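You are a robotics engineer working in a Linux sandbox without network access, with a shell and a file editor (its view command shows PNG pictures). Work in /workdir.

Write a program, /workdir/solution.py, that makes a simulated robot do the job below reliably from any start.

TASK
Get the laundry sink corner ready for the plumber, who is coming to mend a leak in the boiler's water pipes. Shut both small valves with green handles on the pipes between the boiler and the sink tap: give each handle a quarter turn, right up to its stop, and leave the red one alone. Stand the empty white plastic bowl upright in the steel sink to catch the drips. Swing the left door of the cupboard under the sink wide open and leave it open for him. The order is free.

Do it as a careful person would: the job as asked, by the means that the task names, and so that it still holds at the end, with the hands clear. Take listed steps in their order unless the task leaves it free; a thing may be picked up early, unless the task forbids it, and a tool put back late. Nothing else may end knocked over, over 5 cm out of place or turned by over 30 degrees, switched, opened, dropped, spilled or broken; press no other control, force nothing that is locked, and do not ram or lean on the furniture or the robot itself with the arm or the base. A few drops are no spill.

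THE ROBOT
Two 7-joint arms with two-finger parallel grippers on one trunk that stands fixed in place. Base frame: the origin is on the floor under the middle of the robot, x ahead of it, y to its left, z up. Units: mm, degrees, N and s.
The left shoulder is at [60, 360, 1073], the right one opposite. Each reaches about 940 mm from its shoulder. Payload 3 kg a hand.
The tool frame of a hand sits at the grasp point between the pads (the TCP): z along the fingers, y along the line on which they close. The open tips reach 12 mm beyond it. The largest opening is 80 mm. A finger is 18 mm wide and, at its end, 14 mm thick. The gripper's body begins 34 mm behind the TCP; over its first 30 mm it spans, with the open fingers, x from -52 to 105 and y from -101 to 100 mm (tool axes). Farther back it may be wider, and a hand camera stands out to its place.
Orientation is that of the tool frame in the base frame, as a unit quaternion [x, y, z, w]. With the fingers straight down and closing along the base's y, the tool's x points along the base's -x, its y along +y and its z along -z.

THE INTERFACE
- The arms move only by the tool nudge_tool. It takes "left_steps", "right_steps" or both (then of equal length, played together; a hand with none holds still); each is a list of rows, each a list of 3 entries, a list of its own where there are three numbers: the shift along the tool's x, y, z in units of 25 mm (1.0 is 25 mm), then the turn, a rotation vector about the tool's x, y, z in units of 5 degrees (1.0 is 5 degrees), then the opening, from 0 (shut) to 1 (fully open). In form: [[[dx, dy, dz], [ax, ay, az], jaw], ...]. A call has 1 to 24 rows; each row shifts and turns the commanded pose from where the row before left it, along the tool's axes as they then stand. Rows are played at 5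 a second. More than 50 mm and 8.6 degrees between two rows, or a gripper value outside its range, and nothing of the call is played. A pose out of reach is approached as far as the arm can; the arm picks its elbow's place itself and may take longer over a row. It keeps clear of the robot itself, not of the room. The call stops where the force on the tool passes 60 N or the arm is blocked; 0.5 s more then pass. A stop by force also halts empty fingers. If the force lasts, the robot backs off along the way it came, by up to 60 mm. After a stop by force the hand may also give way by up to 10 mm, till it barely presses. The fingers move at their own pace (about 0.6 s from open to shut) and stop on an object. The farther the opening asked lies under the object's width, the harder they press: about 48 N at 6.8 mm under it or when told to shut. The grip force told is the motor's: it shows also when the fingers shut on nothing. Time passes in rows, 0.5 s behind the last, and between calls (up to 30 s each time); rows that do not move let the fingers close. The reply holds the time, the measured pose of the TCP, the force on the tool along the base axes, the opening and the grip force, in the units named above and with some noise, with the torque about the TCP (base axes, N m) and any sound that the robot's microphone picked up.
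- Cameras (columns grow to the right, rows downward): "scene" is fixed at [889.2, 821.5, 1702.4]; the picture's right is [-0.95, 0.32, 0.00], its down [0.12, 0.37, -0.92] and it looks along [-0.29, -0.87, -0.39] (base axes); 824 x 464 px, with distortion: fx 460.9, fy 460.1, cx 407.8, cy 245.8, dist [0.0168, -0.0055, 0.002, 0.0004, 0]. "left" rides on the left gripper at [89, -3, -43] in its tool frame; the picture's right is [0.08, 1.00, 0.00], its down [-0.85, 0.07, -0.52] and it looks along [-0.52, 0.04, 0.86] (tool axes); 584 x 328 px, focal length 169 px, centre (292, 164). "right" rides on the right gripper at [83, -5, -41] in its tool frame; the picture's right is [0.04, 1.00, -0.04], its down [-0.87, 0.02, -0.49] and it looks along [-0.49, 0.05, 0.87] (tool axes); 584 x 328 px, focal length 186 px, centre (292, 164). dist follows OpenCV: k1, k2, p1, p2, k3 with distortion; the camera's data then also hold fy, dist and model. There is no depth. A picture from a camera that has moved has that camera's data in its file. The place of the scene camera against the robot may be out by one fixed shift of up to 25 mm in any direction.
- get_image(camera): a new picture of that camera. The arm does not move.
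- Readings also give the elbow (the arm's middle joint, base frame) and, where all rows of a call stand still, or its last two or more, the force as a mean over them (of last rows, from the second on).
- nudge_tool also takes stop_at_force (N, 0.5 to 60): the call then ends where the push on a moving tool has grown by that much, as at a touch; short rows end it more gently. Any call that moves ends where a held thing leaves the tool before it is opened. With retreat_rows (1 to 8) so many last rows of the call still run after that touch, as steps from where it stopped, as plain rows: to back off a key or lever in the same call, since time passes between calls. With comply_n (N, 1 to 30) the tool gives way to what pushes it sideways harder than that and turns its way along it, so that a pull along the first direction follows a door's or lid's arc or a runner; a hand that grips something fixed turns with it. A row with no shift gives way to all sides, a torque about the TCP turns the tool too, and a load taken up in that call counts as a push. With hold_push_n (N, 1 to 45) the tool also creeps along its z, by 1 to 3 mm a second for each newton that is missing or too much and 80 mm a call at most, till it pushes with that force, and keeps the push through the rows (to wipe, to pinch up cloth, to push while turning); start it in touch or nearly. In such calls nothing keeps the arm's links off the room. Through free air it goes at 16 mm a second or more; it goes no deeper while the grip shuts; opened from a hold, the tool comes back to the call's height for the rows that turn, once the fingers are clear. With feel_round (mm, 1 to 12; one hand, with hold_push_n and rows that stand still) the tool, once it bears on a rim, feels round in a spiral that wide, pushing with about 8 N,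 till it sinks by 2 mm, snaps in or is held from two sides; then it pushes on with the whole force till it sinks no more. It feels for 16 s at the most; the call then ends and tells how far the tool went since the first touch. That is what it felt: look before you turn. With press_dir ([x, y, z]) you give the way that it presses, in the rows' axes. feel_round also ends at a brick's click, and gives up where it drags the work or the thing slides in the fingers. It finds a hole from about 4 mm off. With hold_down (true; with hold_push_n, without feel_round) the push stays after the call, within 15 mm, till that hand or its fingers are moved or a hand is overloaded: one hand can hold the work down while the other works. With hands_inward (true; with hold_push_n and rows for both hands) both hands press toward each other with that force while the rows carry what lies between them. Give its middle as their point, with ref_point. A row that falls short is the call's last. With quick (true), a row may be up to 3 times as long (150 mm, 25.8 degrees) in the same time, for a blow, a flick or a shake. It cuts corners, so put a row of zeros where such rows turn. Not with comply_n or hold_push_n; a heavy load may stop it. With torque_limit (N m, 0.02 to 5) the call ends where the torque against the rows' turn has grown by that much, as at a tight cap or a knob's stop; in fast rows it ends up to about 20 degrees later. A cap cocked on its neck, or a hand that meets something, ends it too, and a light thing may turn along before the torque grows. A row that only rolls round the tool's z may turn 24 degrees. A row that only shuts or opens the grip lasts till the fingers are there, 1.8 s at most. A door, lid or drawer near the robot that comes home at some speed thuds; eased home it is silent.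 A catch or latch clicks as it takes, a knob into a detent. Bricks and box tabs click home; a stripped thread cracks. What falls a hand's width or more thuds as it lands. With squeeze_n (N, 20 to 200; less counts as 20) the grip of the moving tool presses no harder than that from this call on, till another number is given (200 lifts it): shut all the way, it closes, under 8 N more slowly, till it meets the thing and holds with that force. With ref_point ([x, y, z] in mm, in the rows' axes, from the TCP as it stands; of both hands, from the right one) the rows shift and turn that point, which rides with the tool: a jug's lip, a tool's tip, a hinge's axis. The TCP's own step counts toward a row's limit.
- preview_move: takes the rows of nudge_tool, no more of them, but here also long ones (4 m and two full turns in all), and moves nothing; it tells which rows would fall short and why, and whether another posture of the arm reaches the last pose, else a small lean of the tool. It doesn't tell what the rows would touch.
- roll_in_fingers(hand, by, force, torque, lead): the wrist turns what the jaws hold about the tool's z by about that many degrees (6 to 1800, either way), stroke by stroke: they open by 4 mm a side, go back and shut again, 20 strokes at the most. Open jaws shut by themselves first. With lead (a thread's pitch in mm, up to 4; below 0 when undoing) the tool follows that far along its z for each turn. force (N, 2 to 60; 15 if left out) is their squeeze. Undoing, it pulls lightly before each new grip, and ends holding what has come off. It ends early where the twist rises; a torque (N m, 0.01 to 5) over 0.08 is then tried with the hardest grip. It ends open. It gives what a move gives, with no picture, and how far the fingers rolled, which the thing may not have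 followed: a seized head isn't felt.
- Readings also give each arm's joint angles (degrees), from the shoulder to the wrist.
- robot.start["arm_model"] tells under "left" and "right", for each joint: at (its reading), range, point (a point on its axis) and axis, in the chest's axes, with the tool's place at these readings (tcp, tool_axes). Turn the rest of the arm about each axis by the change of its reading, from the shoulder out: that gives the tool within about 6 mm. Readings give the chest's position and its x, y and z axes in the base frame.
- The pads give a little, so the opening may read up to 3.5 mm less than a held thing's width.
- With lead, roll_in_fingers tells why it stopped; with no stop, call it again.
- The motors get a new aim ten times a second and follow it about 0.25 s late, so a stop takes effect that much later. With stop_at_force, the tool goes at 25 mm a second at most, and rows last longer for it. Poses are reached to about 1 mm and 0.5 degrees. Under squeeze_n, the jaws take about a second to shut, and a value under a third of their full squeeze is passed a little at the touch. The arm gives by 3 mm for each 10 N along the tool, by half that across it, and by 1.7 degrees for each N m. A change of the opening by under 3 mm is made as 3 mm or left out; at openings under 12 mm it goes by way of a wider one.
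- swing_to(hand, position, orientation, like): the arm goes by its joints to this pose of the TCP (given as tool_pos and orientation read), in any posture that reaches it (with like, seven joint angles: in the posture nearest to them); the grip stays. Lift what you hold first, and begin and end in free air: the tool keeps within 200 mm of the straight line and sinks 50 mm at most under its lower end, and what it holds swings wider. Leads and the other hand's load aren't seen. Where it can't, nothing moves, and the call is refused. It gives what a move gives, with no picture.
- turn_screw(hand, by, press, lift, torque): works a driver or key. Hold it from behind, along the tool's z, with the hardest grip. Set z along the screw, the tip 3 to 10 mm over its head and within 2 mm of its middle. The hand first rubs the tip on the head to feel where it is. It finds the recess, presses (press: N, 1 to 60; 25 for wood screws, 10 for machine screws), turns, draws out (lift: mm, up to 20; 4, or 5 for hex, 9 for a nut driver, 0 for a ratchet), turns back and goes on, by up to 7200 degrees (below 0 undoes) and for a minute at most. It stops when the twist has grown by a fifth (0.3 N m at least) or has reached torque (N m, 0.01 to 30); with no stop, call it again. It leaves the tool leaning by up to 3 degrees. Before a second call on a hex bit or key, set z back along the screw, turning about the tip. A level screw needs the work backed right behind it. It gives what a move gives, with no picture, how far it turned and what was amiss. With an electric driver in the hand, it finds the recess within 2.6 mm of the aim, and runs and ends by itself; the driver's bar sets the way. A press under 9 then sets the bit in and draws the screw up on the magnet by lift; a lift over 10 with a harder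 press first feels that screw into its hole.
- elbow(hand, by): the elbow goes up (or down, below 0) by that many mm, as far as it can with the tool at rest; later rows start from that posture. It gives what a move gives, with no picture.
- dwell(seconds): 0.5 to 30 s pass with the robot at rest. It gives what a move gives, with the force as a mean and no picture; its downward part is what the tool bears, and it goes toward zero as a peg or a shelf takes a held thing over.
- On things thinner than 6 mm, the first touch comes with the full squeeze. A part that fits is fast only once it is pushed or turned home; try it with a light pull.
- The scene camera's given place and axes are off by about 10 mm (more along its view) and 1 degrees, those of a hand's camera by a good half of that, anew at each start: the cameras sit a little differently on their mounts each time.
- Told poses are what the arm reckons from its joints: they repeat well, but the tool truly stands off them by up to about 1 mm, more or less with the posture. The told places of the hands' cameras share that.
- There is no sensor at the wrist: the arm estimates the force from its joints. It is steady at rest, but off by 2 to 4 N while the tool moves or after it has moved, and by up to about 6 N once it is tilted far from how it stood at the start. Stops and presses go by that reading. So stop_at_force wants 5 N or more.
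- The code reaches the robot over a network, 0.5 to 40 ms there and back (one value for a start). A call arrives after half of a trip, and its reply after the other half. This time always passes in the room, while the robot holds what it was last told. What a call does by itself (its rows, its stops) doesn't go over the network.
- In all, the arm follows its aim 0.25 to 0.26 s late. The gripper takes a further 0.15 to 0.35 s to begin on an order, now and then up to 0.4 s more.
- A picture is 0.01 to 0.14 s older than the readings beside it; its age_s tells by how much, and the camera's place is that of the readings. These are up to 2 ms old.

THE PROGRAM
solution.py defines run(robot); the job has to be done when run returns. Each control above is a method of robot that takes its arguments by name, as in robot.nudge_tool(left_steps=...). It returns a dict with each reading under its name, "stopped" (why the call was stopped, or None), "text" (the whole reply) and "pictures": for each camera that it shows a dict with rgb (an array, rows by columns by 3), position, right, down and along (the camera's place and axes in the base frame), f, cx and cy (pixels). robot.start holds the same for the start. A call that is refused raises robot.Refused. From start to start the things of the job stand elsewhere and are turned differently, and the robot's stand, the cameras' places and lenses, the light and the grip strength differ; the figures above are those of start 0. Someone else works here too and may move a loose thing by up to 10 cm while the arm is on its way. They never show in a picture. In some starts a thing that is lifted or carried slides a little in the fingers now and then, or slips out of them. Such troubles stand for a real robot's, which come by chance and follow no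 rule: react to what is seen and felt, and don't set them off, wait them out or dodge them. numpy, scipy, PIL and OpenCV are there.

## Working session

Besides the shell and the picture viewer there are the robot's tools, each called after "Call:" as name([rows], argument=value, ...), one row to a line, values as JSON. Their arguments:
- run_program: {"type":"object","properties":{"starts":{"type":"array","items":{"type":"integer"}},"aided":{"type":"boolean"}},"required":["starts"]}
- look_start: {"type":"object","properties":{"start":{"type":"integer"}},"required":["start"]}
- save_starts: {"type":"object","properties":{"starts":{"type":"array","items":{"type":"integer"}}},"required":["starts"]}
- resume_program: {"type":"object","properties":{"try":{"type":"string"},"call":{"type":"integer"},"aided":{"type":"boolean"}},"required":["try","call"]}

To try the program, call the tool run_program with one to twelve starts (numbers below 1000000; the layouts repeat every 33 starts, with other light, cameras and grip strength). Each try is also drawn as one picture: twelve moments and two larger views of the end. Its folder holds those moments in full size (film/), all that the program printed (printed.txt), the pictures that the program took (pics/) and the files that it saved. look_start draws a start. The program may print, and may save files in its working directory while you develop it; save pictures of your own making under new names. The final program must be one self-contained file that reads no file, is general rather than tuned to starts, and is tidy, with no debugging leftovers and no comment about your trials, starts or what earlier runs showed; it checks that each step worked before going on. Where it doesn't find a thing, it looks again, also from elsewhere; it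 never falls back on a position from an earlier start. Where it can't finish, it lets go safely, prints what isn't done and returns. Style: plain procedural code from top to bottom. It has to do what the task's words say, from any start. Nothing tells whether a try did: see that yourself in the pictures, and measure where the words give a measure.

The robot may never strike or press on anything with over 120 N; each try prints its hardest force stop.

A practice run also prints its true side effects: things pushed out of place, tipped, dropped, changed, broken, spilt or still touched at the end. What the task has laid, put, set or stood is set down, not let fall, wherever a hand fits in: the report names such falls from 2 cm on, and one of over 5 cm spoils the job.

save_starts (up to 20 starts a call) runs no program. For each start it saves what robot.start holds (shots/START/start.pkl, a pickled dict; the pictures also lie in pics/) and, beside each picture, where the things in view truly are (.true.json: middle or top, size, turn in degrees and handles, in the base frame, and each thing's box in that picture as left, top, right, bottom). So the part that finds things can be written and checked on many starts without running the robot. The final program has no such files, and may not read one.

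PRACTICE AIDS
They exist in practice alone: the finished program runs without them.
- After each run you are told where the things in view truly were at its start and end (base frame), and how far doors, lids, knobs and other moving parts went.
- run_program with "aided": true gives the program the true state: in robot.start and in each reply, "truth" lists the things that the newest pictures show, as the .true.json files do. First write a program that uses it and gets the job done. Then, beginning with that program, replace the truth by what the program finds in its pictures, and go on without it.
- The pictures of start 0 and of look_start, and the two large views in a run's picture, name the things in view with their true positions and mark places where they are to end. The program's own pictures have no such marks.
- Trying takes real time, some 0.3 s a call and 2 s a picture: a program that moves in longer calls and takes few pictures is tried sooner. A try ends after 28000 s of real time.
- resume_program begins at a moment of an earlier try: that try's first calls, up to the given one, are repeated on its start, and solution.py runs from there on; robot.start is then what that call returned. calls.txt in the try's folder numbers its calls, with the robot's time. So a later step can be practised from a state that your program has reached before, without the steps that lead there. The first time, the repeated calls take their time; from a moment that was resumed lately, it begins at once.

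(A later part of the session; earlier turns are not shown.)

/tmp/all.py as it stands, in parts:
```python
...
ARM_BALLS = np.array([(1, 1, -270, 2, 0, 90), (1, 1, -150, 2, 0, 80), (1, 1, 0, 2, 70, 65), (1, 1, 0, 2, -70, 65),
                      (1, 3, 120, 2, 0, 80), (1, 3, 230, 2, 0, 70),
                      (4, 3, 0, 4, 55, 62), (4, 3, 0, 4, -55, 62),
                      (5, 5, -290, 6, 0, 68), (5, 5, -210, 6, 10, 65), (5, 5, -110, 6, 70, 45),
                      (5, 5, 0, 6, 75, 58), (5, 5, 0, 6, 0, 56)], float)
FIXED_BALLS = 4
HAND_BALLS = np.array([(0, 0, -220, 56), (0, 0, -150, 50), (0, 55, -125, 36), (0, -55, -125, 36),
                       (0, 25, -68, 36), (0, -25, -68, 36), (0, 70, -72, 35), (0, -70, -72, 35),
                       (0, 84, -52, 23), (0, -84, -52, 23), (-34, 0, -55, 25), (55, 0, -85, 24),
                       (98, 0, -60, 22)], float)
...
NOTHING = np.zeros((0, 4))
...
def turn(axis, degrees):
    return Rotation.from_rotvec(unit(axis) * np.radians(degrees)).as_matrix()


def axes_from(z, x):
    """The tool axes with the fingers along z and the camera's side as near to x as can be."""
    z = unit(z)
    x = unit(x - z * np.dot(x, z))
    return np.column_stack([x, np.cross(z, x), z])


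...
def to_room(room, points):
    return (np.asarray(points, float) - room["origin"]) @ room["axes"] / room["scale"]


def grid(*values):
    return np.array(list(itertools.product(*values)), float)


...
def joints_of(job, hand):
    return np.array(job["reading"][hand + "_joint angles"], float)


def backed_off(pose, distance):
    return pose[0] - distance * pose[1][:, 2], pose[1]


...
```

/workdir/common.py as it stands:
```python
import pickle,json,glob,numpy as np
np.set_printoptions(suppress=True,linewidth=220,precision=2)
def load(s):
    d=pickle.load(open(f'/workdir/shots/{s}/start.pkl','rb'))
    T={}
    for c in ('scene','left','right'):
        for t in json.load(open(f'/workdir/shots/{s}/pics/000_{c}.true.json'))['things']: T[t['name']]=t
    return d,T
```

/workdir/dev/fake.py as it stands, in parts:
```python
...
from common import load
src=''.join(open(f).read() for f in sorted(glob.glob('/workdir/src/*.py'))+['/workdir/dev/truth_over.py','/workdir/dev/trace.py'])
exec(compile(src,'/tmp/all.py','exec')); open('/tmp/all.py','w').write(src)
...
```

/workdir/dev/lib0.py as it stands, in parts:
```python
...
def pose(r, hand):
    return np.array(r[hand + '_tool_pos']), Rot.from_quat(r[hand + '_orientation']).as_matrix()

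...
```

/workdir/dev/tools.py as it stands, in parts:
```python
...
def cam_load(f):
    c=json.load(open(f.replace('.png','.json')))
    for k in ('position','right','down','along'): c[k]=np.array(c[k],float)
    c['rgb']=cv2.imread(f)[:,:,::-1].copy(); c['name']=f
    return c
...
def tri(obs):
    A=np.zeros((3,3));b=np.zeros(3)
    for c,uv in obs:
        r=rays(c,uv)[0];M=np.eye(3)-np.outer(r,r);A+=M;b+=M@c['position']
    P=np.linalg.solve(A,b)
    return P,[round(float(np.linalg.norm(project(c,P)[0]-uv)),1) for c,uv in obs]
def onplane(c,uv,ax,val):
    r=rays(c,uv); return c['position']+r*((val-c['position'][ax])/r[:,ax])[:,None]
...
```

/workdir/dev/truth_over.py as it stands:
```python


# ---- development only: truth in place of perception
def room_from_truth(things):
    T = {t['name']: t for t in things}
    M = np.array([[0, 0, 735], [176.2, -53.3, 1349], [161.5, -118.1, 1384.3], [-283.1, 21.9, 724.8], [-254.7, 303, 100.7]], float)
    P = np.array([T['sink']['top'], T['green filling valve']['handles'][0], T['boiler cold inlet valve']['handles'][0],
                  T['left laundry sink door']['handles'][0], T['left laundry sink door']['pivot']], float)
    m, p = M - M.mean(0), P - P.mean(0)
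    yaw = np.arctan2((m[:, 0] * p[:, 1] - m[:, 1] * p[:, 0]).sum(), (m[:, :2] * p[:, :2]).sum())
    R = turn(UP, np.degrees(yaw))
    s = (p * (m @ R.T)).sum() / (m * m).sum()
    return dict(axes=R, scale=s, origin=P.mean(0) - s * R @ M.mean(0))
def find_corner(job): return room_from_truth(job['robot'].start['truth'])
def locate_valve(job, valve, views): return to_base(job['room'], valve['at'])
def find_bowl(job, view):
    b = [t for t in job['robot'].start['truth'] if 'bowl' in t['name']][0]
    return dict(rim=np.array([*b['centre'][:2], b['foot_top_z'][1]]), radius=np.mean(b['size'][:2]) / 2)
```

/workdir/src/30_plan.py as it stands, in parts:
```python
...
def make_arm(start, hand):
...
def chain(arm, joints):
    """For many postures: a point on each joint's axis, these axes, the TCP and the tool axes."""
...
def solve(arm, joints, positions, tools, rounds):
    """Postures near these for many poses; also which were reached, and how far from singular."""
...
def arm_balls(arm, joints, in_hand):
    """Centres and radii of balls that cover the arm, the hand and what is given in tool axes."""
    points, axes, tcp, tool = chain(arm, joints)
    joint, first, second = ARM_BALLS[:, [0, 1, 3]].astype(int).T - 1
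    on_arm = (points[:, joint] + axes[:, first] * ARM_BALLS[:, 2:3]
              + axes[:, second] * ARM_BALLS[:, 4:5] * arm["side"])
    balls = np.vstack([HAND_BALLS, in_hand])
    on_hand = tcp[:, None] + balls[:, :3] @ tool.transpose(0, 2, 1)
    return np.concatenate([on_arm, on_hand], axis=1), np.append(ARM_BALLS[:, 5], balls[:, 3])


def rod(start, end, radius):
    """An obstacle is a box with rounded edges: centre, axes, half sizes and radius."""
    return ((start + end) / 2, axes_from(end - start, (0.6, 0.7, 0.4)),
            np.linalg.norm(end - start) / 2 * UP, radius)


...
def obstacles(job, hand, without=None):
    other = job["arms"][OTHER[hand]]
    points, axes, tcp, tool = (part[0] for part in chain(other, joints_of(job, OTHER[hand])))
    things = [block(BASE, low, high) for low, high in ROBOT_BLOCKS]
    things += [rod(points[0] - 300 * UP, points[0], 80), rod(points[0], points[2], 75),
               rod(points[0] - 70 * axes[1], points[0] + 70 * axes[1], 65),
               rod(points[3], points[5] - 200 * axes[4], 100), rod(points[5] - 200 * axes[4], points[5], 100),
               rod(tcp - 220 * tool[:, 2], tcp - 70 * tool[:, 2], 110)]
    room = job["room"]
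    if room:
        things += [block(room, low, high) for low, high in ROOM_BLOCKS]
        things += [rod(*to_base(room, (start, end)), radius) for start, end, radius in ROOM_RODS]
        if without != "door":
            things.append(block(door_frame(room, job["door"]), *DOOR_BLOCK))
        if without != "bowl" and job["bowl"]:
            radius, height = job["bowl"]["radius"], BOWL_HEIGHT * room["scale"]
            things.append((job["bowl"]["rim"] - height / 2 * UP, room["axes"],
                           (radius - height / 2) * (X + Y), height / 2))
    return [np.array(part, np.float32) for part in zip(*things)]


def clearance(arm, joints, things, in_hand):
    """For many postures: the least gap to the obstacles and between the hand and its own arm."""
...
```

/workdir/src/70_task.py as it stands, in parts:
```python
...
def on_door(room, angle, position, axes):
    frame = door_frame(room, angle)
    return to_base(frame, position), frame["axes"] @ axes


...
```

```bash
cd /workdir && cat > dev/diag.py <<'E'
def diag(job, hand, strokes, without=None, seeds=60, top=4):
    arm, now, things = job["arms"][hand], joints_of(job, hand), obstacles(job, hand, without)
    P = np.array([[pose[0] for pose in poses] for _, poses in strokes]); R = np.array([[pose[1] for pose in poses] for _, poses in strokes])
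    which = np.arange(len(strokes)).repeat(max(8, 6000 // len(strokes))); rng = np.random.default_rng(1)
    q = rng.uniform(arm['low'], arm['high'], (len(which), 7)); Q = []; ok = True; M = []
    for k in range(P.shape[1]):
        q, reached, fr = solve(arm, q, P[which, k], R[which, k], 6 if k else 25); ok = ok & reached; Q.append(q)
        M.append([(np.minimum(q - arm["low"], arm["high"] - q).min(1) - 3) / 17, (fr - 0.06) / 0.14, clearance(arm, q, things, NOTHING) / 30])
    M = np.array(M); m = np.where(ok, np.minimum(M.min((0, 1)), 1) + 0.05 * np.minimum(M.min(0), 1).sum(0), -99); seen = []
    print(' diag', hand, 'reached', ok.sum(), 'of', len(ok))
    for n in np.argsort(-m):
        if not ok[n] or len(seen) >= top: break
        if which[n] in seen: continue
        seen.append(which[n]); k = M[:, 2, n].argmin()
        c, r = arm_balls(arm, Q[k][n], NOTHING); mid, ax, hf, ro = things
        g = np.linalg.norm(np.maximum(np.abs(np.einsum('bta,tak->btk', c[0][:, None] - mid, ax)) - hf, 0), axis=2) - ro - r[:, None]; g[:FIXED_BALLS] = 999
        b, t = np.unravel_index(g.argmin(), g.shape)
        print('   stroke', which[n], 'slack/free/clear', M[:, :, n].min(0).round(2), 'at', M[:, :, n].argmin(0), 'q', Q[0][n].round().astype(int), 'ball', (ARM_BALLS[b] if b < len(ARM_BALLS) else HAND_BALLS[b - len(ARM_BALLS)]).astype(int), 'gap %.0f' % g.min(), 'thing', t, to_room(job['room'], mid[t]).round())
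_ps = plan_strokes
def plan_strokes(job, hand, strokes, without=None, **k):
    if str(len(strokes)) in os.environ.get('DIAG', '').split(','): diag(job, hand, strokes, without, top=int(os.environ.get('TOP', 4)))
    return _ps(job, hand, strokes, without, **k)
E
sed -i "s#'/workdir/dev/trace.py'\]#'/workdir/dev/trace.py','/workdir/dev/diag.py']#" dev/fake.py
DIAG=6 TOP=6 python3 dev/fake.py 0,5,10 | grep -v "True\|False"; DIAG=72,480,18 TOP=3 python3 dev/fake.py 0,5,10 | grep -v "True\|False"
```

```text
== start 0
 diag right reached 1135 of 6000
   stroke 4 slack/free/clear [2.78 2.2  0.99] at [4 1 2] q [ -15  -15  -10  117 -113   52  -69] ball [  0 -84 -52  23] gap 30 thing 32 [ 204.   11. 1417.]
   stroke 5 slack/free/clear [0.97 0.93 0.99] at [3 3 2] q [  54   65 -113  125   15   -7   41] ball [  0  84 -52  23] gap 30 thing 32 [ 204.   11. 1417.]
   stroke 2 slack/free/clear [1.42 1.53 0.61] at [3 2 2] q [-108  -38   60  113  -71   23  -77] ball [  0 -84 -52  23] gap 18 thing 32 [ 204.   11. 1417.]
   stroke 3 slack/free/clear [0.49 1.51 0.61] at [4 3 2] q [-129  -72   66  118   32    8   30] ball [  0  84 -52  23] gap 18 thing 32 [ 204.   11. 1417.]
   stroke 0 slack/free/clear [3.78 2.61 0.22] at [0 3 2] q [-57 -10  32 107 -89  59 -81] ball [  0 -84 -52  23] gap 7 thing 32 [ 204.   11. 1417.]
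   stroke 1 slack/free/clear [0.13 2.05 0.22] at [4 2 2] q [  43   82 -119  110   45   26   24] ball [  0  84 -52  23] gap 7 thing 32 [ 204.   11. 1417.]
 diag right reached 559 of 6000
   stroke 5 slack/free/clear [0.49 1.88 0.36] at [1 3 1] q [  35   86 -126  126  150   49  -69] ball [  0 -84 -52  23] gap 11 thing 34 [ 120. -242. 1352.]
   stroke 3 slack/free/clear [1.26 1.26 0.31] at [4 3 1] q [  47   67 -126  122  134   40  -76] ball [  0 -84 -52  23] gap 9 thing 34 [ 120. -242. 1352.]
   stroke 1 slack/free/clear [1.91 1.05 0.26] at [0 4 1] q [  48   63 -127  119  119   41  -67] ball [  0 -84 -52  23] gap 8 thing 34 [ 120. -242. 1352.]
   stroke 2 slack/free/clear [1.21 1.17 0.2 ] at [1 1 3] q [  12  -37  -48  116 -137   18  -71] ball [ 98   0 -60  22] gap 6 thing 34 [ 120. -242. 1352.]
   stroke 4 slack/free/clear [0.49 1.85 0.21] at [1 1 3] q [  24  -48  -53  121 -151   30  -69] ball [ 98   0 -60  22] gap 6 thing 34 [ 120. -242. 1352.]
   stroke 0 slack/free/clear [1.82 1.38 0.18] at [4 1 3] q [  27  -49  -52  117 -115   29 -103] ball [ 98   0 -60  22] gap 5 thing 34 [ 120. -242. 1352.]
== start 5
 diag right reached 565 of 6000
   stroke 4 slack/free/clear [2.4  1.06 0.91] at [3 1 2] q [  20   21    5   78 -105   55  -75] ball [  0 -84 -52  23] gap 27 thing 32 [ 204.   10. 1417.]
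   stroke 2 slack/free/clear [1.1  0.57 0.56] at [4 3 2] q [  71   67  -98   75   -2   29 -112] ball [  0 -84 -52  23] gap 17 thing 32 [ 204.   10. 1417.]
 diag right reached 807 of 6000
   stroke 1 slack/free/clear [1.03 0.98 0.14] at [0 3 1] q [-110  -78   67   90  122   30  -41] ball [  0 -84 -52  23] gap 4 thing 34 [ 120. -241. 1352.]
   stroke 0 slack/free/clear [1.64 1.36 0.1 ] at [3 1 3] q [ -61   31   88   91 -123   32  -87] ball [ 98   0 -60  22] gap 3 thing 34 [ 120. -241. 1352.]
   stroke 3 slack/free/clear [1.03 0.4  0.07] at [0 3 1] q [-109  -79   69   92  139   28  -57] ball [  0 -84 -52  23] gap 2 thing 34 [ 120. -241. 1352.]
   stroke 2 slack/free/clear [ 1.    1.   -0.06] at [4 1 3] q [ -57   20   74   90 -139   22  -60] ball [ 98   0 -60  22] gap -2 thing 34 [ 120. -241. 1352.]
   stroke 5 slack/free/clear [-0.02  0.51  0.03] at [4 3 1] q [-117  -96   59   95  158   35  -52] ball [  0 -84 -52  23] gap 1 thing 34 [ 120. -241. 1352.]
   stroke 4 slack/free/clear [ 0.01  0.74 -0.16] at [0 1 3] q [ -44   12   56   90 -161   22  -30] ball [ 98   0 -60  22] gap -5 thing 34 [ 120. -241. 1352.]
== start 10
 diag right reached 880 of 6000
   stroke 4 slack/free/clear [1.05 1.   0.87] at [4 1 2] q [  -5   17    7   92 -142   32  -38] ball [  0 -84 -52  23] gap 26 thing 32 [ 204.   10. 1416.]
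   stroke 2 slack/free/clear [1.8  1.31 0.53] at [4 1 2] q [ -11   18   16   91 -128   37  -53] ball [  0 -84 -52  23] gap 16 thing 32 [ 204.   10. 1416.]
   stroke 3 slack/free/clear [0.46 0.44 0.53] at [0 4 2] q [-123  -88   79   84  114    9  -25] ball [  0  84 -52  23] gap 16 thing 32 [ 204.   10. 1416.]
   stroke 0 slack/free/clear [2.83 1.32 0.18] at [4 1 2] q [   5   19    0   88 -113   39  -62] ball [  0 -84 -52  23] gap 5 thing 32 [ 204.   10. 1416.]
   stroke 5 slack/free/clear [0.13 0.13 0.87] at [1 1 2] q [  52   34  -67   86 -143   16 -187] ball [  0  84 -52  23] gap 26 thing 32 [ 204.   10. 1416.]
 diag right reached 416 of 6000
   stroke 3 slack/free/clear [0.59 0.66 0.24] at [0 3 1] q [  49   32  -71   92  151   32 -121] ball [  0 -84 -52  23] gap 7 thing 34 [ 119. -241. 1352.]
   stroke 2 slack/free/clear [0.37 0.13 0.24] at [0 1 1] q [ -69   71   96   85 -155   17  -99] ball [  0  84 -52  23] gap 7 thing 34 [ 119. -241. 1352.]
   stroke 1 slack/free/clear [ 1.27  1.09 -0.04] at [0 3 1] q [  52   42  -82   92  139   41 -100] ball [  0 -84 -52  23] gap -1 thing 34 [ 119. -241. 1352.]
   stroke 0 slack/free/clear [ 1.08  0.49 -0.04] at [3 1 1] q [ -68   70   94   83 -129   12 -122] ball [  0  84 -52  23] gap -1 thing 34 [ 119. -241. 1352.]
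== start 0
 diag left reached 0 of 5760
 diag right reached 265 of 5760
   stroke 366 slack/free/clear [1.22 1.47 1.42] at [6 7 6] q [ 66  55 -76  78  60  72  64] ball [   0  -55 -125   36] gap 43 thing 12 [  60. -378.  815.]
   stroke 350 slack/free/clear [1.13 1.29 0.91] at [4 7 6] q [18 29 -2 81  5 55 77] ball [ 98   0 -60  22] gap 27 thing 10 [-209. -104.  815.]
   stroke 328 slack/free/clear [1.24 1.02 0.83] at [4 6 6] q [-114  -52  109   79   53   68 -108] ball [ 5  5  0  6  0 56] gap 25 thing 10 [-209. -104.  815.]
 diag left reached 322 of 5976
   stroke 54 slack/free/clear [ 0.7   1.27 -1.08] at [7 8 1] q [  89   48  -17  101    4   -1 -163] ball [   5    5 -290    6    0   68] gap -32 thing 9 [  60. -104.  368.]
   stroke 55 slack/free/clear [ 0.65  1.09 -1.09] at [7 8 1] q [  88   48  -17  101    3   -1 -162] ball [   5    5 -290    6    0   68] gap -33 thing 9 [  60. -104.  368.]
   stroke 57 slack/free/clear [ 0.69  1.21 -1.11] at [7 8 1] q [ 88  47 -16 101   2  -1  19] ball [   5    5 -290    6    0   68] gap -33 thing 9 [  60. -104.  368.]
 diag right reached 328 of 5976
   stroke 21 slack/free/clear [0.17 1.51 0.05] at [0 0 0] q [ -19   36   58  168  -87   94 -170] ball [ 98   0 -60  22] gap 36 thing 0 [-842.  -19.  353.]
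   stroke 19 slack/free/clear [0.17 1.5  0.05] at [0 0 0] q [-18  35  57 168 -87  93  10] ball [  0  70 -72  35] gap 53 thing 0 [-842.  -19.  353.]
   stroke 18 slack/free/clear [0.17 1.5  0.05] at [0 0 0] q [-17  34  57 168 -87  92  10] ball [  0  70 -72  35] gap 53 thing 0 [-842.  -19.  353.]
 diag left reached 1394 of 5994
   stroke 8 slack/free/clear [1.49 2.71 1.03] at [8 0 1] q [  5  65  85 101 -66  81 -80] ball [   5    5 -290    6    0   68] gap 31 thing 14 [-238. -104.  882.]
   stroke 7 slack/free/clear [1.13 2.47 1.44] at [1 0 1] q [  5  73  87  92 -58  86  93] ball [  0 -70 -72  35] gap 43 thing 14 [-238. -104.  882.]
   stroke 12 slack/free/clear [1.4  2.67 0.96] at [1 0 2] q [  4  69  86 101 -55  80 -81] ball [   5    5 -290    6    0   68] gap 29 thing 3 [-473. -127.  882.]
 diag right reached 1051 of 5994
   stroke 6 slack/free/clear [0.61 3.14 1.17] at [1 8 1] q [  96  -77  -72  155  -54   89 -106] ball [ 98   0 -60  22] gap 35 thing 14 [-238. -104.  882.]
   stroke 7 slack/free/clear [0.52 2.35 0.7 ] at [1 1 5] q [ 143   50 -119  157   45   79  -12] ball [ 4  3  0  4 55 62] gap 21 thing 1 [-872.  -51.  717.]
   stroke 3 slack/free/clear [0.58 2.27 0.35] at [1 1 1] q [ 144   52 -118  159   51   63  -13] ball [  0 -84 -52  23] gap 11 thing 14 [-238. -104.  882.]
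== start 5
 diag left reached 322 of 5760
   stroke 198 slack/free/clear [1.34 2.22 0.34] at [6 5 6] q [ -87  -55   67  142   63   66 -144] ball [   0  -55 -125   36] gap 10 thing 10 [-208. -104.  815.]
   stroke 189 slack/free/clear [1.18 1.81 0.1 ] at [6 3 1] q [  63   31 -103  131   69   77  -32] ball [   5    5 -290    6    0   68] gap 3 thing 16 [ 50. 956. 449.]
   stroke 175 slack/free/clear [ 1.45  1.98 -0.06] at [4 5 1] q [-126   68  100  142  -51   48 -122] ball [   5    5 -290    6    0   68] gap -2 thing 16 [ 50. 956. 449.]
 diag right reached 60 of 5760
   stroke 329 slack/free/clear [1.64 0.4  0.72] at [1 2 1] q [  71   46  -23   71   27   32 -104] ball [  0  84 -52  23] gap 22 thing 16 [ 50. 956. 449.]
   stroke 367 slack/free/clear [1.55 0.35 0.72] at [3 2 1] q [ 43  45  16  71 -11  30  88] ball [  0 -84 -52  23] gap 22 thing 16 [ 50. 956. 449.]
   stroke 365 slack/free/clear [0.87 0.34 0.72] at [6 2 1] q [  66   46  -16   70   26   32 -111] ball [  0  84 -52  23] gap 22 thing 16 [ 50. 956. 449.]
 diag left reached 600 of 5976
   stroke 64 slack/free/clear [-0.1   2.65  0.07] at [1 8 1] q [ -21   95   80  133 -133   98  108] ball [  0 -84 -52  23] gap 2 thing 15 [-272.  -72.  728.]
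   stroke 63 slack/free/clear [-0.14  2.78  0.07] at [1 8 1] q [ -21   96   80  133 -134   98  108] ball [  0 -84 -52  23] gap 2 thing 15 [-272.  -72.  728.]
   stroke 57 slack/free/clear [-0.17  2.82  0.2 ] at [1 8 7] q [ -27   95   78  137 -137   89   96] ball [   5    5 -290    6    0   68] gap 6 thing 0 [-851.   63.  364.]
 diag right reached 917 of 5976
   stroke 21 slack/free/clear [0.93 3.11 0.63] at [0 8 8] q [  44   31   19  142 -100   73 -190] ball [  0 -70 -72  35] gap 19 thing 0 [-851.   63.  364.]
   stroke 24 slack/free/clear [1.43 1.85 0.49] at [0 2 1] q [ 110   39  -44  147 -104   39    4] ball [ 98   0 -60  22] gap 15 thing 14 [-237. -104.  882.]
   stroke 18 slack/free/clear [1.72 2.41 0.48] at [0 1 1] q [ 90  33 -24 142 -90  52  -9] ball [ 98   0 -60  22] gap 15 thing 14 [-237. -104.  882.]
 diag left reached 497 of 5994
   stroke 2 slack/free/clear [ 0.34  2.65 -0.31] at [8 8 1] q [133 -83 -81 136 -79  91 -34] ball [  0  84 -52  23] gap -9 thing 14 [-237. -104.  882.]
   stroke 6 slack/free/clear [ 0.29  2.66 -0.35] at [8 8 1] q [132 -88 -84 137 -76  80 -35] ball [  0  84 -52  23] gap -11 thing 14 [-237. -104.  882.]
   stroke 1 slack/free/clear [ 0.84  3.04 -0.57] at [8 8 6] q [-58 -64  84 137  77  86  40] ball [ 4  3  0  4 55 62] gap -17 thing 1 [-895.   60.  741.]
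 diag right reached 1331 of 5994
   stroke 14 slack/free/clear [1.04 1.71 0.69] at [1 1 9] q [  56   -9   -9  151   -2   38 -186] ball [   0  -55 -125   36] gap 21 thing 5 [-698.  432. 1061.]
   stroke 12 slack/free/clear [1.96 2.46 0.5 ] at [2 9 1] q [ -36   49   91  133  -48   77 -150] ball [  0  84 -52  23] gap 15 thing 14 [-237. -104.  882.]
   stroke 13 slack/free/clear [1.49 1.22 0.37] at [8 0 8] q [-68  -3 117 136   1  57  -8] ball [ 98   0 -60  22] gap 11 thing 3 [-698.  432.  913.]
== start 10
 diag left reached 0 of 5760
 diag right reached 717 of 5760
   stroke 328 slack/free/clear [1.64 1.31 1.13] at [4 4 6] q [  -6    7   35  130   10   33 -136] ball [ 5  5  0  6  0 56] gap 34 thing 10 [-209. -104.  815.]
   stroke 96 slack/free/clear [1.69 1.15 1.16] at [6 6 6] q [ 32  32  19  88 -25  69  33] ball [   0   55 -125   36] gap 35 thing 11 [ 269. -104.  815.]
   stroke 344 slack/free/clear [1.43 1.23 0.95] at [6 3 6] q [  -3    5   34  133    8   30 -123] ball [   0   55 -125   36] gap 29 thing 12 [  60. -378.  815.]
 diag left reached 0 of 5976
 diag right reached 171 of 5976
   stroke 57 slack/free/clear [0.06 2.3  0.17] at [1 8 1] q [107  86 -56 157 153  53 -63] ball [-34   0 -55  25] gap 5 thing 10 [-209. -104.  815.]
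   stroke 58 slack/free/clear [0.05 2.32 0.17] at [1 8 1] q [-73 -86 124 157 153  53 -63] ball [-34   0 -55  25] gap 5 thing 10 [-209. -104.  815.]
   stroke 18 slack/free/clear [ 0.45  2.01 -0.11] at [1 8 7] q [ -97  -63  142  158 -147   61   53] ball [   0    0 -220   56] gap -3 thing 0 [-888.  494.  395.]
```

```bash
cd /workdir && cat > /tmp/r.py <<'E'
import sys; sys.path[:0]=['/workdir/dev']
from tools import *
C=[cam_load(f'runs/010_start0/pics/{n}_left.png') for n in ('012','014','017','033','039')]
for c in C: print(c['position'])
# front edge planes
for c,uv in ((C[3],[[222,192],[50,0]]),(C[2],[[60,73],[42,0]]),(C[1],[[88,75],[83,0]]),(C[4],[[245,108],[240,0]])):
    for z in (740,720,700): print(z,onplane(c,uv,2,z)[:,:2].ravel(),end=' ')
    print()
print(tri([(C[1],[88,75]),(C[2],[60,73]),(C[3],[222,192])]))
print(tri([(C[1],[50,127]),(C[2],[19,137]),(C[3],[217,225]),(C[0],[124,63]),(C[4],[243,110])]))
E
python3 /tmp/r.py
```

```text
[ 295.   -39.8 1150.2]
[ 221.8 -251.6  818.3]
[ 218.4 -308.   777. ]
[ 234.2 -136.6  744.4]
[ 229.3 -101.  1042.7]
740 [ 228.88 -160.87  229.2  -139.7 ] 720 [ 204.69 -271.2   206.49 -153.81] 700 [ 180.51 -381.53  183.78 -167.91] 
740 [ 197.46 -378.73  198.02 -354.76] 720 [ 186.14 -416.96  187.   -380.04] 700 [ 174.82 -455.2   175.99 -405.31] 
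740 [ 188.19 -387.86  189.46 -336.75] 720 [ 179.6  -422.66  181.2  -358.51] 700 [ 171.01 -457.47  172.94 -380.26] 
740 [ 159.95 -489.45  166.79 -252.93] 720 [ 155.37 -515.11  162.66 -262.97] 700 [ 150.79 -540.78  158.53 -273.01] 
(array([ 160.13, -494.97,  678.93]), [2.7, 7.0, 2.4])
(array([ 160.05, -498.32,  738.09]), [3.6, 23.3, 2.6, 2.2, 2.4])
```

```bash
cd /workdir && cat > dev/base.py <<'E'
import os; os.environ['OPENBLAS_NUM_THREADS']='1'
import sys,glob,time,pickle; sys.path[:0]=['/workdir']
from common import load
src=''.join(open(f).read() for f in sorted(glob.glob('/workdir/src/*.py')))+open('/workdir/dev/truth_over.py').read().split('def find_corner')[0]+open('/workdir/dev/diag.py').read()
open('/tmp/allb.py','w').write(src); exec(compile(src,'/tmp/allb.py','exec'))
cv2.setNumThreads(1)
def mkjob(n, parked=True):
    d,T=load(n); r=dict(d)
    if parked: r['left_joint angles']=[11,-44,0,111,0,113,11]; r['right_joint angles']=[-11,-44,0,111,0,113,-11]
    return dict(reading=r,arms={h:make_arm(d,h) for h in HANDS},random=np.random.default_rng(0),room=room_from_truth(T.values()),bowl=None,door=0.0,T=T)
E
cat > /tmp/r.py <<'E'
exec(open('/workdir/dev/base.py').read())
job=mkjob(0)
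for q in ([55,43,16,100,-86,20,94],[58,64,17,74,-79,24,84],[58,55,13,89,-95,11,93],[84,49,-23,120,-42,-33,37],[82,37,-20,131,-41,-32,30]):
    q=np.array([q],float); _,_,p,R=chain(job['arms']['left'],q)
    print(clearance(job['arms']['left'],q,obstacles(job,'left','door'),NOTHING), solve(job['arms']['left'],q,p,R,1)[2])
G=grid((-10,5,20,30,40,50,57),(-15,0,15),(-12,0,12),(1,-1))
for n in (0,2,5,10,11,26):
    job=mkjob(n); room=job['room']; strokes=[]; print('==',n)
    for pitch,yaw,tilt,side in G:
        axes = turn(X,tilt)@turn(UP, yaw) @ turn(Y, pitch) @ axes_from(X, side * UP)
        poses = [on_door(room, a, DOOR_HANDLE, axes) for a in np.linspace(0, 28, 5)]
        strokes.append((0, [backed_off(poses[0], 60)] + poses + [backed_off(poses[-1], 25)]))
    import io,contextlib
    for h in HANDS:
        b=io.StringIO()
        with contextlib.redirect_stdout(b): diag(job,h,strokes,'door',top=3)
        for l in b.getvalue().splitlines():
            print(l.replace('stroke '+l.split()[1],str(G[int(l.split()[1])].astype(int))).replace('slack/free/clear','') if 'stroke' in l else l)
E
python3 /tmp/r.py
```

```text
[-2.51] [0.24]
[-68.] [0.27]
[-24.61] [0.17]
[39.85] [0.24]
[49.61] [0.22]
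== 0
 diag left reached 496 of 5922
   [ 57 -15 -12  -1]  [ 1.21  1.11 -0.76] at [4 6 1] q [ 62  53   8  96 -23  -6  29] ball [   5    5 -290    6    0   68] gap -23 thing 9 [  60. -104.  368.]
   [ 50 -15 -12   1]  [ 0.47  0.73 -0.73] at [6 6 1] q [  70   54   -2   99  -16  -18 -151] ball [ 98   0 -60  22] gap -22 thing 10 [-209. -104.  815.]
   [ 57   0 -12  -1]  [ 0.9   1.58 -0.81] at [6 6 1] q [81 52 -9 96  5 -2 29] ball [   5    5 -290    6    0   68] gap -24 thing 9 [  60. -104.  368.]
 diag right reached 555 of 5922
   [ 20 -15 -12   1]  [0.65 2.38 0.62] at [1 0 0] q [ -4  40  40 159 -83  97   2] ball [  0  70 -72  35] gap 44 thing 0 [-842.  -19.  353.]
   [ 20 -15 -12  -1]  [0.64 3.08 0.62] at [0 0 0] q [  35   29    9  160  -73   75 -181] ball [  0 -70 -72  35] gap 44 thing 0 [-842.  -19.  353.]
   [ 30 -15 -12  -1]  [0.38 2.2  0.76] at [0 0 3] q [   2   23   33  165  -81   75 -186] ball [  0 -70 -72  35] gap 40 thing 0 [-842.  -19.  353.]
== 2
 diag left reached 559 of 5922
   [ 57   0 -12  -1]  [0.07 1.05 0.2 ] at [5 6 1] q [ 77  41 -12 118 -11 -13  43] ball [-34   0 -55  25] gap 6 thing 10 [-208. -104.  815.]
   [ 57 -15   0  -1]  [ 0.35  1.39 -0.13] at [5 6 5] q [ 80  40 -10 117  11  -9   5] ball [   5    5 -210    6   10   65] gap -4 thing 0 [-792.  -73.  348.]
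   [ 57  15 -12  -1]  [ 0.23  1.38 -0.26] at [5 6 1] q [ 92  42 -24 116   5  -3  49] ball [  0 -84 -52  23] gap -8 thing 15 [-271.  -72.  728.]
 diag right reached 991 of 5922
   [ 20 -15 -12  -1]  [1.25 2.77 1.07] at [1 1 1] q [ -10   60   58  146  -85  120 -182] ball [  0  84 -52  23] gap 32 thing 9 [  60. -104.  367.]
   [ 20 -15 -12   1]  [1.08 2.89 0.99] at [1 1 1] q [ 89  33 -27 151 -49  62 -21] ball [ 98   0 -60  22] gap 30 thing 10 [-208. -104.  815.]
   [ 20 -15   0   1]  [1.05 2.56 0.89] at [1 1 1] q [ -7  49  56 151 -84 108   8] ball [ 98   0 -60  22] gap 27 thing 14 [-237. -104.  882.]
== 5
 diag left reached 878 of 5922
   [ 20 -15 -12  -1]  [0.03 2.79 0.2 ] at [5 1 6] q [  91   44  -25  132 -132   56 -161] ball [   5    5 -210    6   10   65] gap 6 thing 0 [-851.   63.  364.]
   [ 57 -15  12  -1]  [-0.04  3.08  0.15] at [1 6 1] q [ -19   94   79  128 -130   95   87] ball [-34   0 -55  25] gap 5 thing 10 [-208. -104.  815.]
   [ 50 -15 -12  -1]  [-0.11  2.65  0.08] at [5 6 6] q [ 146  -94 -111  138 -154   72  104] ball [   5    5 -290    6    0   68] gap 2 thing 0 [-851.   63.  364.]
 diag right reached 967 of 5922
   [ 30 -15  12  -1]  [1.21 2.99 0.77] at [1 0 6] q [  11   36   41  145 -116   75 -184] ball [  0 -70 -72  35] gap 23 thing 0 [-851.   63.  364.]
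   [ 40 -15  12  -1]  [1.38 2.4  0.73] at [0 0 1] q [  36   24   12  144 -112   46 -183] ball [  0  84 -52  23] gap 22 thing 10 [-208. -104.  815.]
   [30  0 12 -1]  [1.42 2.38 0.57] at [0 2 1] q [  83   31  -26  147 -125   47 -162] ball [  0 -84 -52  23] gap 17 thing 15 [-272.  -72.  728.]
== 10
 diag left reached 0 of 5922
 diag right reached 320 of 5922
   [ 30 -15 -12  -1]  [0.78 1.11 0.46] at [1 5 6] q [  88   69  -43  149 -144   43 -136] ball [   0    0 -220   56] gap 14 thing 0 [-888.  494.  395.]
   [ 30 -15   0  -1]  [0.16 1.6  0.64] at [1 6 6] q [-100  -63  138  152 -155   52 -126] ball [   0    0 -220   56] gap 19 thing 0 [-888.  494.  395.]
   [ 30 -15 -12   1]  [0.77 1.47 0.09] at [1 5 1] q [  83   65  -42  150 -144   47   39] ball [ 98   0 -60  22] gap 3 thing 14 [-237. -104.  881.]
== 11
 diag left reached 0 of 5922
 diag right reached 299 of 5922
   [ 30 -15 -12  -1]  [0.5  2.01 0.75] at [1 6 6] q [-119  -65  141  151 -149   57 -142] ball [   0    0 -220   56] gap 22 thing 0 [-955.  516.  401.]
   [ 30 -15 -12   1]  [0.58 1.32 0.05] at [1 6 1] q [  73   74  -41  149 -147   50   49] ball [ 98   0 -60  22] gap 2 thing 14 [-237. -104.  881.]
   [ 57 -15 -12  -1]  [0.04 2.02 0.08] at [1 0 1] q [ -12   29   -2  145 -158   31 -201] ball [-34   0 -55  25] gap 3 thing 10 [-209. -104.  815.]
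== 26
 diag left reached 0 of 5922
 diag right reached 314 of 5922
   [ 57 -15 -12  -1]  [-0.01  2.37  0.07] at [1 4 1] q [ 97  86 -45 154 158  37 -64] ball [-34   0 -55  25] gap 2 thing 10 [-209. -104.  815.]
   [ 30 -15 -12   1]  [ 0.92  1.45 -0.46] at [6 6 5] q [  78   72  -35  155 -138   49   49] ball [   0    0 -220   56] gap -14 thing 0 [-915.  492.  400.]
   [ 40 -15 -12   1]  [-0.02  2.67 -0.42] at [1 0 1] q [  20   37  -19  160 -158   63    6] ball [ 98   0 -60  22] gap -13 thing 10 [-209. -104.  815.]
```

```bash
cd /workdir && python3 -c "
from common import *
for s in (0,5):
  d,T=load(s)
  for h in ('left','right'):
    m=d['arm_model'][h]; print(h,m['at'],m['range']); print(np.hstack([m['point'],m['axis']]))
"
```

```text
left [0.73, -5.77, -0.68, 90.45, -0.05, 95.28, 0.04] [[-164.0, 164.0], [-99.0, 99.0], [-164.0, 164.0], [6.0, 174.0], [-164.0, 164.0], [-33.0, 179.0], [-209.0, 119.0]]
[[ 60.   360.     0.     0.     0.    -1.  ]
 [ 60.   360.     0.     0.01   1.     0.  ]
 [ 28.2  360.4  314.4    0.1   -0.    -0.99]
 [110.3  360.3  322.7    0.     1.    -0.  ]
 [485.   360.2  440.4   -1.     0.    -0.09]
 [485.   360.2  440.4    0.     1.    -0.  ]
 [573.1  360.1  333.5   -0.     0.     1.  ]]
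right [2.73, -17.56, 5.04, 50.71, 2.68, 146.83, 9.69] [[-164.0, 164.0], [-99.0, 99.0], [-164.0, 164.0], [6.0, 174.0], [-164.0, 164.0], [-33.0, 179.0], [-209.0, 119.0]]
[[  60.   -360.      0.      0.      0.      1.  ]
 [  60.   -360.      0.     -0.05    1.      0.  ]
 [ -35.3  -364.5   301.3    -0.3    -0.01    0.95]
 [  42.7  -353.6   326.1    -0.13    0.99   -0.03]
 [ 181.5  -325.4   692.4     0.54    0.09    0.84]
 [ 181.5  -325.4   692.4    -0.17    0.99   -0.  ]
 [ 268.1  -310.6   585.3    -0.     -0.     -1.  ]]
left [29.69, -12.96, 8.36, 61.17, 2.47, 131.65, 39.56] [[-164.0, 164.0], [-99.0, 99.0], [-164.0, 164.0], [6.0, 174.0], [-164.0, 164.0], [-33.0, 179.0], [-209.0, 119.0]]
[[ 60.   360.     0.     0.     0.    -1.  ]
 [ 60.   360.     0.     0.5    0.87   0.  ]
 [ -1.6  395.1  308.     0.19  -0.11  -0.97]
 [ 61.6  345.3  326.3    0.61   0.79   0.03]
 [238.5  194.7  643.    -0.58   0.48  -0.66]
 [238.5  194.7  643.     0.64   0.77   0.  ]
 [306.4  138.8  535.9    0.    -0.     1.  ]]
right [36.26, -7.91, 6.06, 55.77, 1.09, 132.07, 42.97] [[-164.0, 164.0], [-99.0, 99.0], [-164.0, 164.0], [6.0, 174.0], [-164.0, 164.0], [-33.0, 179.0], [-209.0, 119.0]]
[[  60.   -360.      0.      0.      0.      1.  ]
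 [  60.   -360.      0.     -0.59    0.81    0.  ]
 [  25.   -385.7   313.     -0.11   -0.08    0.99]
 [  85.3  -330.6   324.3    -0.67    0.74   -0.01]
 [ 252.1  -172.7   642.9     0.54    0.51    0.67]
 [ 252.1  -172.7   642.9    -0.68    0.73   -0.  ]
 [ 316.6  -112.7   535.9     0.     -0.     -1.  ]]
```

```bash
cd /workdir && python3 - <<'E'
p='/workdir/src/30_plan.py'; s=open(p).read()
s=s.replace('''    on_arm = (points[:, joint] + axes[:, first] * ARM_BALLS[:, 2:3]
              + axes[:, second] * ARM_BALLS[:, 4:5] * arm["side"])
''','''    offsets = axes[:, first] * ARM_BALLS[:, 2:3] + axes[:, second] * ARM_BALLS[:, 4:5]
    on_arm = points[:, joint] + arm["side"] * offsets
''')
s=s.replace('''               rod(points[3], points[5] - 200 * axes[4], 100), rod(points[5] - 200 * axes[4], points[5], 100),
               rod(tcp''','''               rod(points[3], points[5], 115), rod(tcp''')
open(p,'w').write(s)
E
python3 /tmp/r.py
```

```text
[32.78] [0.24]
[4.67] [0.27]
[10.72] [0.17]
[39.85] [0.24]
[68.65] [0.22]
== 0
 diag left reached 496 of 5922
   [ 50 -15   0  -1]  [0.53 0.74 0.44] at [6 4 1] q [-139  -59 -146   87 -103   21   83] ball [-34   0 -55  25] gap 13 thing 9 [-209. -104.  815.]
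   [ 50   0 -12  -1]  [0.35 1.54 0.35] at [1 5 1] q [  21   83   67   92 -126   46   92] ball [  0 -84 -52  23] gap 11 thing 14 [-272.  -72.  728.]
   [ 40 -15 -12  -1]  [0.43 0.75 0.34] at [0 1 1] q [ 103   60  -33   85  154   14 -109] ball [ 5  5  0  6  0 56] gap 10 thing 3 [-473. -127.  882.]
 diag right reached 555 of 5922
   [ 20 -15 -12   1]  [0.65 2.38 0.62] at [1 0 0] q [ -4  40  40 159 -83  97   2] ball [  0  70 -72  35] gap 44 thing 0 [-842.  -19.  353.]
   [ 20 -15 -12  -1]  [0.64 3.08 0.62] at [0 0 0] q [  35   29    9  160  -73   75 -181] ball [  0 -70 -72  35] gap 44 thing 0 [-842.  -19.  353.]
   [ 30 -15 -12  -1]  [0.38 2.2  0.76] at [0 0 3] q [   2   23   33  165  -81   75 -186] ball [  0 -70 -72  35] gap 40 thing 0 [-842.  -19.  353.]
== 2
 diag left reached 559 of 5922
   [ 50 -15 -12  -1]  [0.51 1.11 0.45] at [1 1 1] q [ -81  -46  150  105  137   15 -102] ball [-34   0 -55  25] gap 14 thing 9 [-208. -104.  815.]
   [ 50 -15   0  -1]  [1.43 0.48 0.45] at [3 1 1] q [  96   47  -23   98  132   -1 -104] ball [-34   0 -55  25] gap 14 thing 9 [-208. -104.  815.]
   [ 50 -15  12  -1]  [0.58 0.77 0.45] at [1 1 1] q [  92   52  -17   86  141  -17 -123] ball [-34   0 -55  25] gap 14 thing 9 [-208. -104.  815.]
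 diag right reached 991 of 5922
   [ 20 -15 -12  -1]  [1.25 2.77 1.07] at [1 1 1] q [ -10   60   58  146  -85  120 -182] ball [  0  84 -52  23] gap 32 thing 8 [  60. -104.  367.]
   [ 20 -15 -12   1]  [1.08 2.89 0.99] at [1 1 1] q [ 89  33 -27 151 -49  62 -21] ball [ 98   0 -60  22] gap 30 thing 9 [-208. -104.  815.]
   [ 20 -15   0   1]  [1.05 2.56 0.89] at [1 1 1] q [ -7  49  56 151 -84 108   8] ball [ 98   0 -60  22] gap 27 thing 13 [-237. -104.  882.]
== 5
 diag left reached 878 of 5922
   [30  0  0 -1]  [0.65 1.98 0.58] at [0 1 1] q [  88   40  -25  125 -103   39 -195] ball [  0 -84 -52  23] gap 17 thing 14 [-272.  -72.  728.]
   [ 30   0 -12  -1]  [0.47 1.72 0.63] at [5 1 1] q [ -82  -43  144  126 -114   33 -171] ball [  0 -84 -52  23] gap 19 thing 14 [-272.  -72.  728.]
   [ 20   0 -12   1]  [1.04 2.47 0.34] at [5 1 6] q [  93   44  -25  126 -110   50    7] ball [   0    0 -150   50] gap 10 thing 0 [-851.   63.  364.]
 diag right reached 967 of 5922
   [ 30 -15  12  -1]  [1.21 2.99 0.77] at [1 0 6] q [  11   36   41  145 -116   75 -184] ball [  0 -70 -72  35] gap 23 thing 0 [-851.   63.  364.]
   [ 40 -15  12  -1]  [1.38 2.4  0.73] at [0 0 1] q [  36   24   12  144 -112   46 -183] ball [  0  84 -52  23] gap 22 thing 9 [-208. -104.  815.]
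   [30  0 12 -1]  [1.42 2.38 0.57] at [0 2 1] q [  83   31  -26  147 -125   47 -162] ball [  0 -84 -52  23] gap 17 thing 14 [-272.  -72.  728.]
== 10
 diag left reached 0 of 5922
 diag right reached 320 of 5922
   [ 30 -15 -12  -1]  [0.78 1.11 0.46] at [1 5 6] q [  88   69  -43  149 -144   43 -136] ball [   0    0 -220   56] gap 14 thing 0 [-888.  494.  395.]
   [ 30 -15   0  -1]  [0.16 1.6  0.64] at [1 6 6] q [-100  -63  138  152 -155   52 -126] ball [   0    0 -220   56] gap 19 thing 0 [-888.  494.  395.]
   [ 30 -15 -12   1]  [0.77 1.47 0.09] at [1 5 1] q [  83   65  -42  150 -144   47   39] ball [ 98   0 -60  22] gap 3 thing 13 [-237. -104.  881.]
== 11
 diag left reached 0 of 5922
 diag right reached 299 of 5922
   [ 30 -15 -12  -1]  [0.5  2.01 0.75] at [1 6 6] q [-119  -65  141  151 -149   57 -142] ball [   0    0 -220   56] gap 22 thing 0 [-955.  516.  401.]
   [ 30 -15 -12   1]  [0.58 1.32 0.05] at [1 6 1] q [  73   74  -41  149 -147   50   49] ball [ 98   0 -60  22] gap 2 thing 13 [-237. -104.  881.]
   [ 57 -15 -12  -1]  [0.04 2.02 0.08] at [1 0 1] q [ -12   29   -2  145 -158   31 -201] ball [-34   0 -55  25] gap 3 thing 9 [-209. -104.  815.]
== 26
 diag left reached 0 of 5922
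 diag right reached 314 of 5922
   [ 57 -15 -12  -1]  [-0.01  2.37  0.07] at [1 4 1] q [ 97  86 -45 154 158  37 -64] ball [-34   0 -55  25] gap 2 thing 9 [-209. -104.  815.]
   [ 30 -15 -12   1]  [ 0.92  1.45 -0.46] at [6 6 5] q [  78   72  -35  155 -138   49   49] ball [   0    0 -220   56] gap -14 thing 0 [-915.  492.  400.]
   [ 40 -15 -12   1]  [-0.02  2.67 -0.42] at [1 0 1] q [  20   37  -19  160 -158   63    6] ball [ 98   0 -60  22] gap -13 thing 9 [-209. -104.  815.]
```

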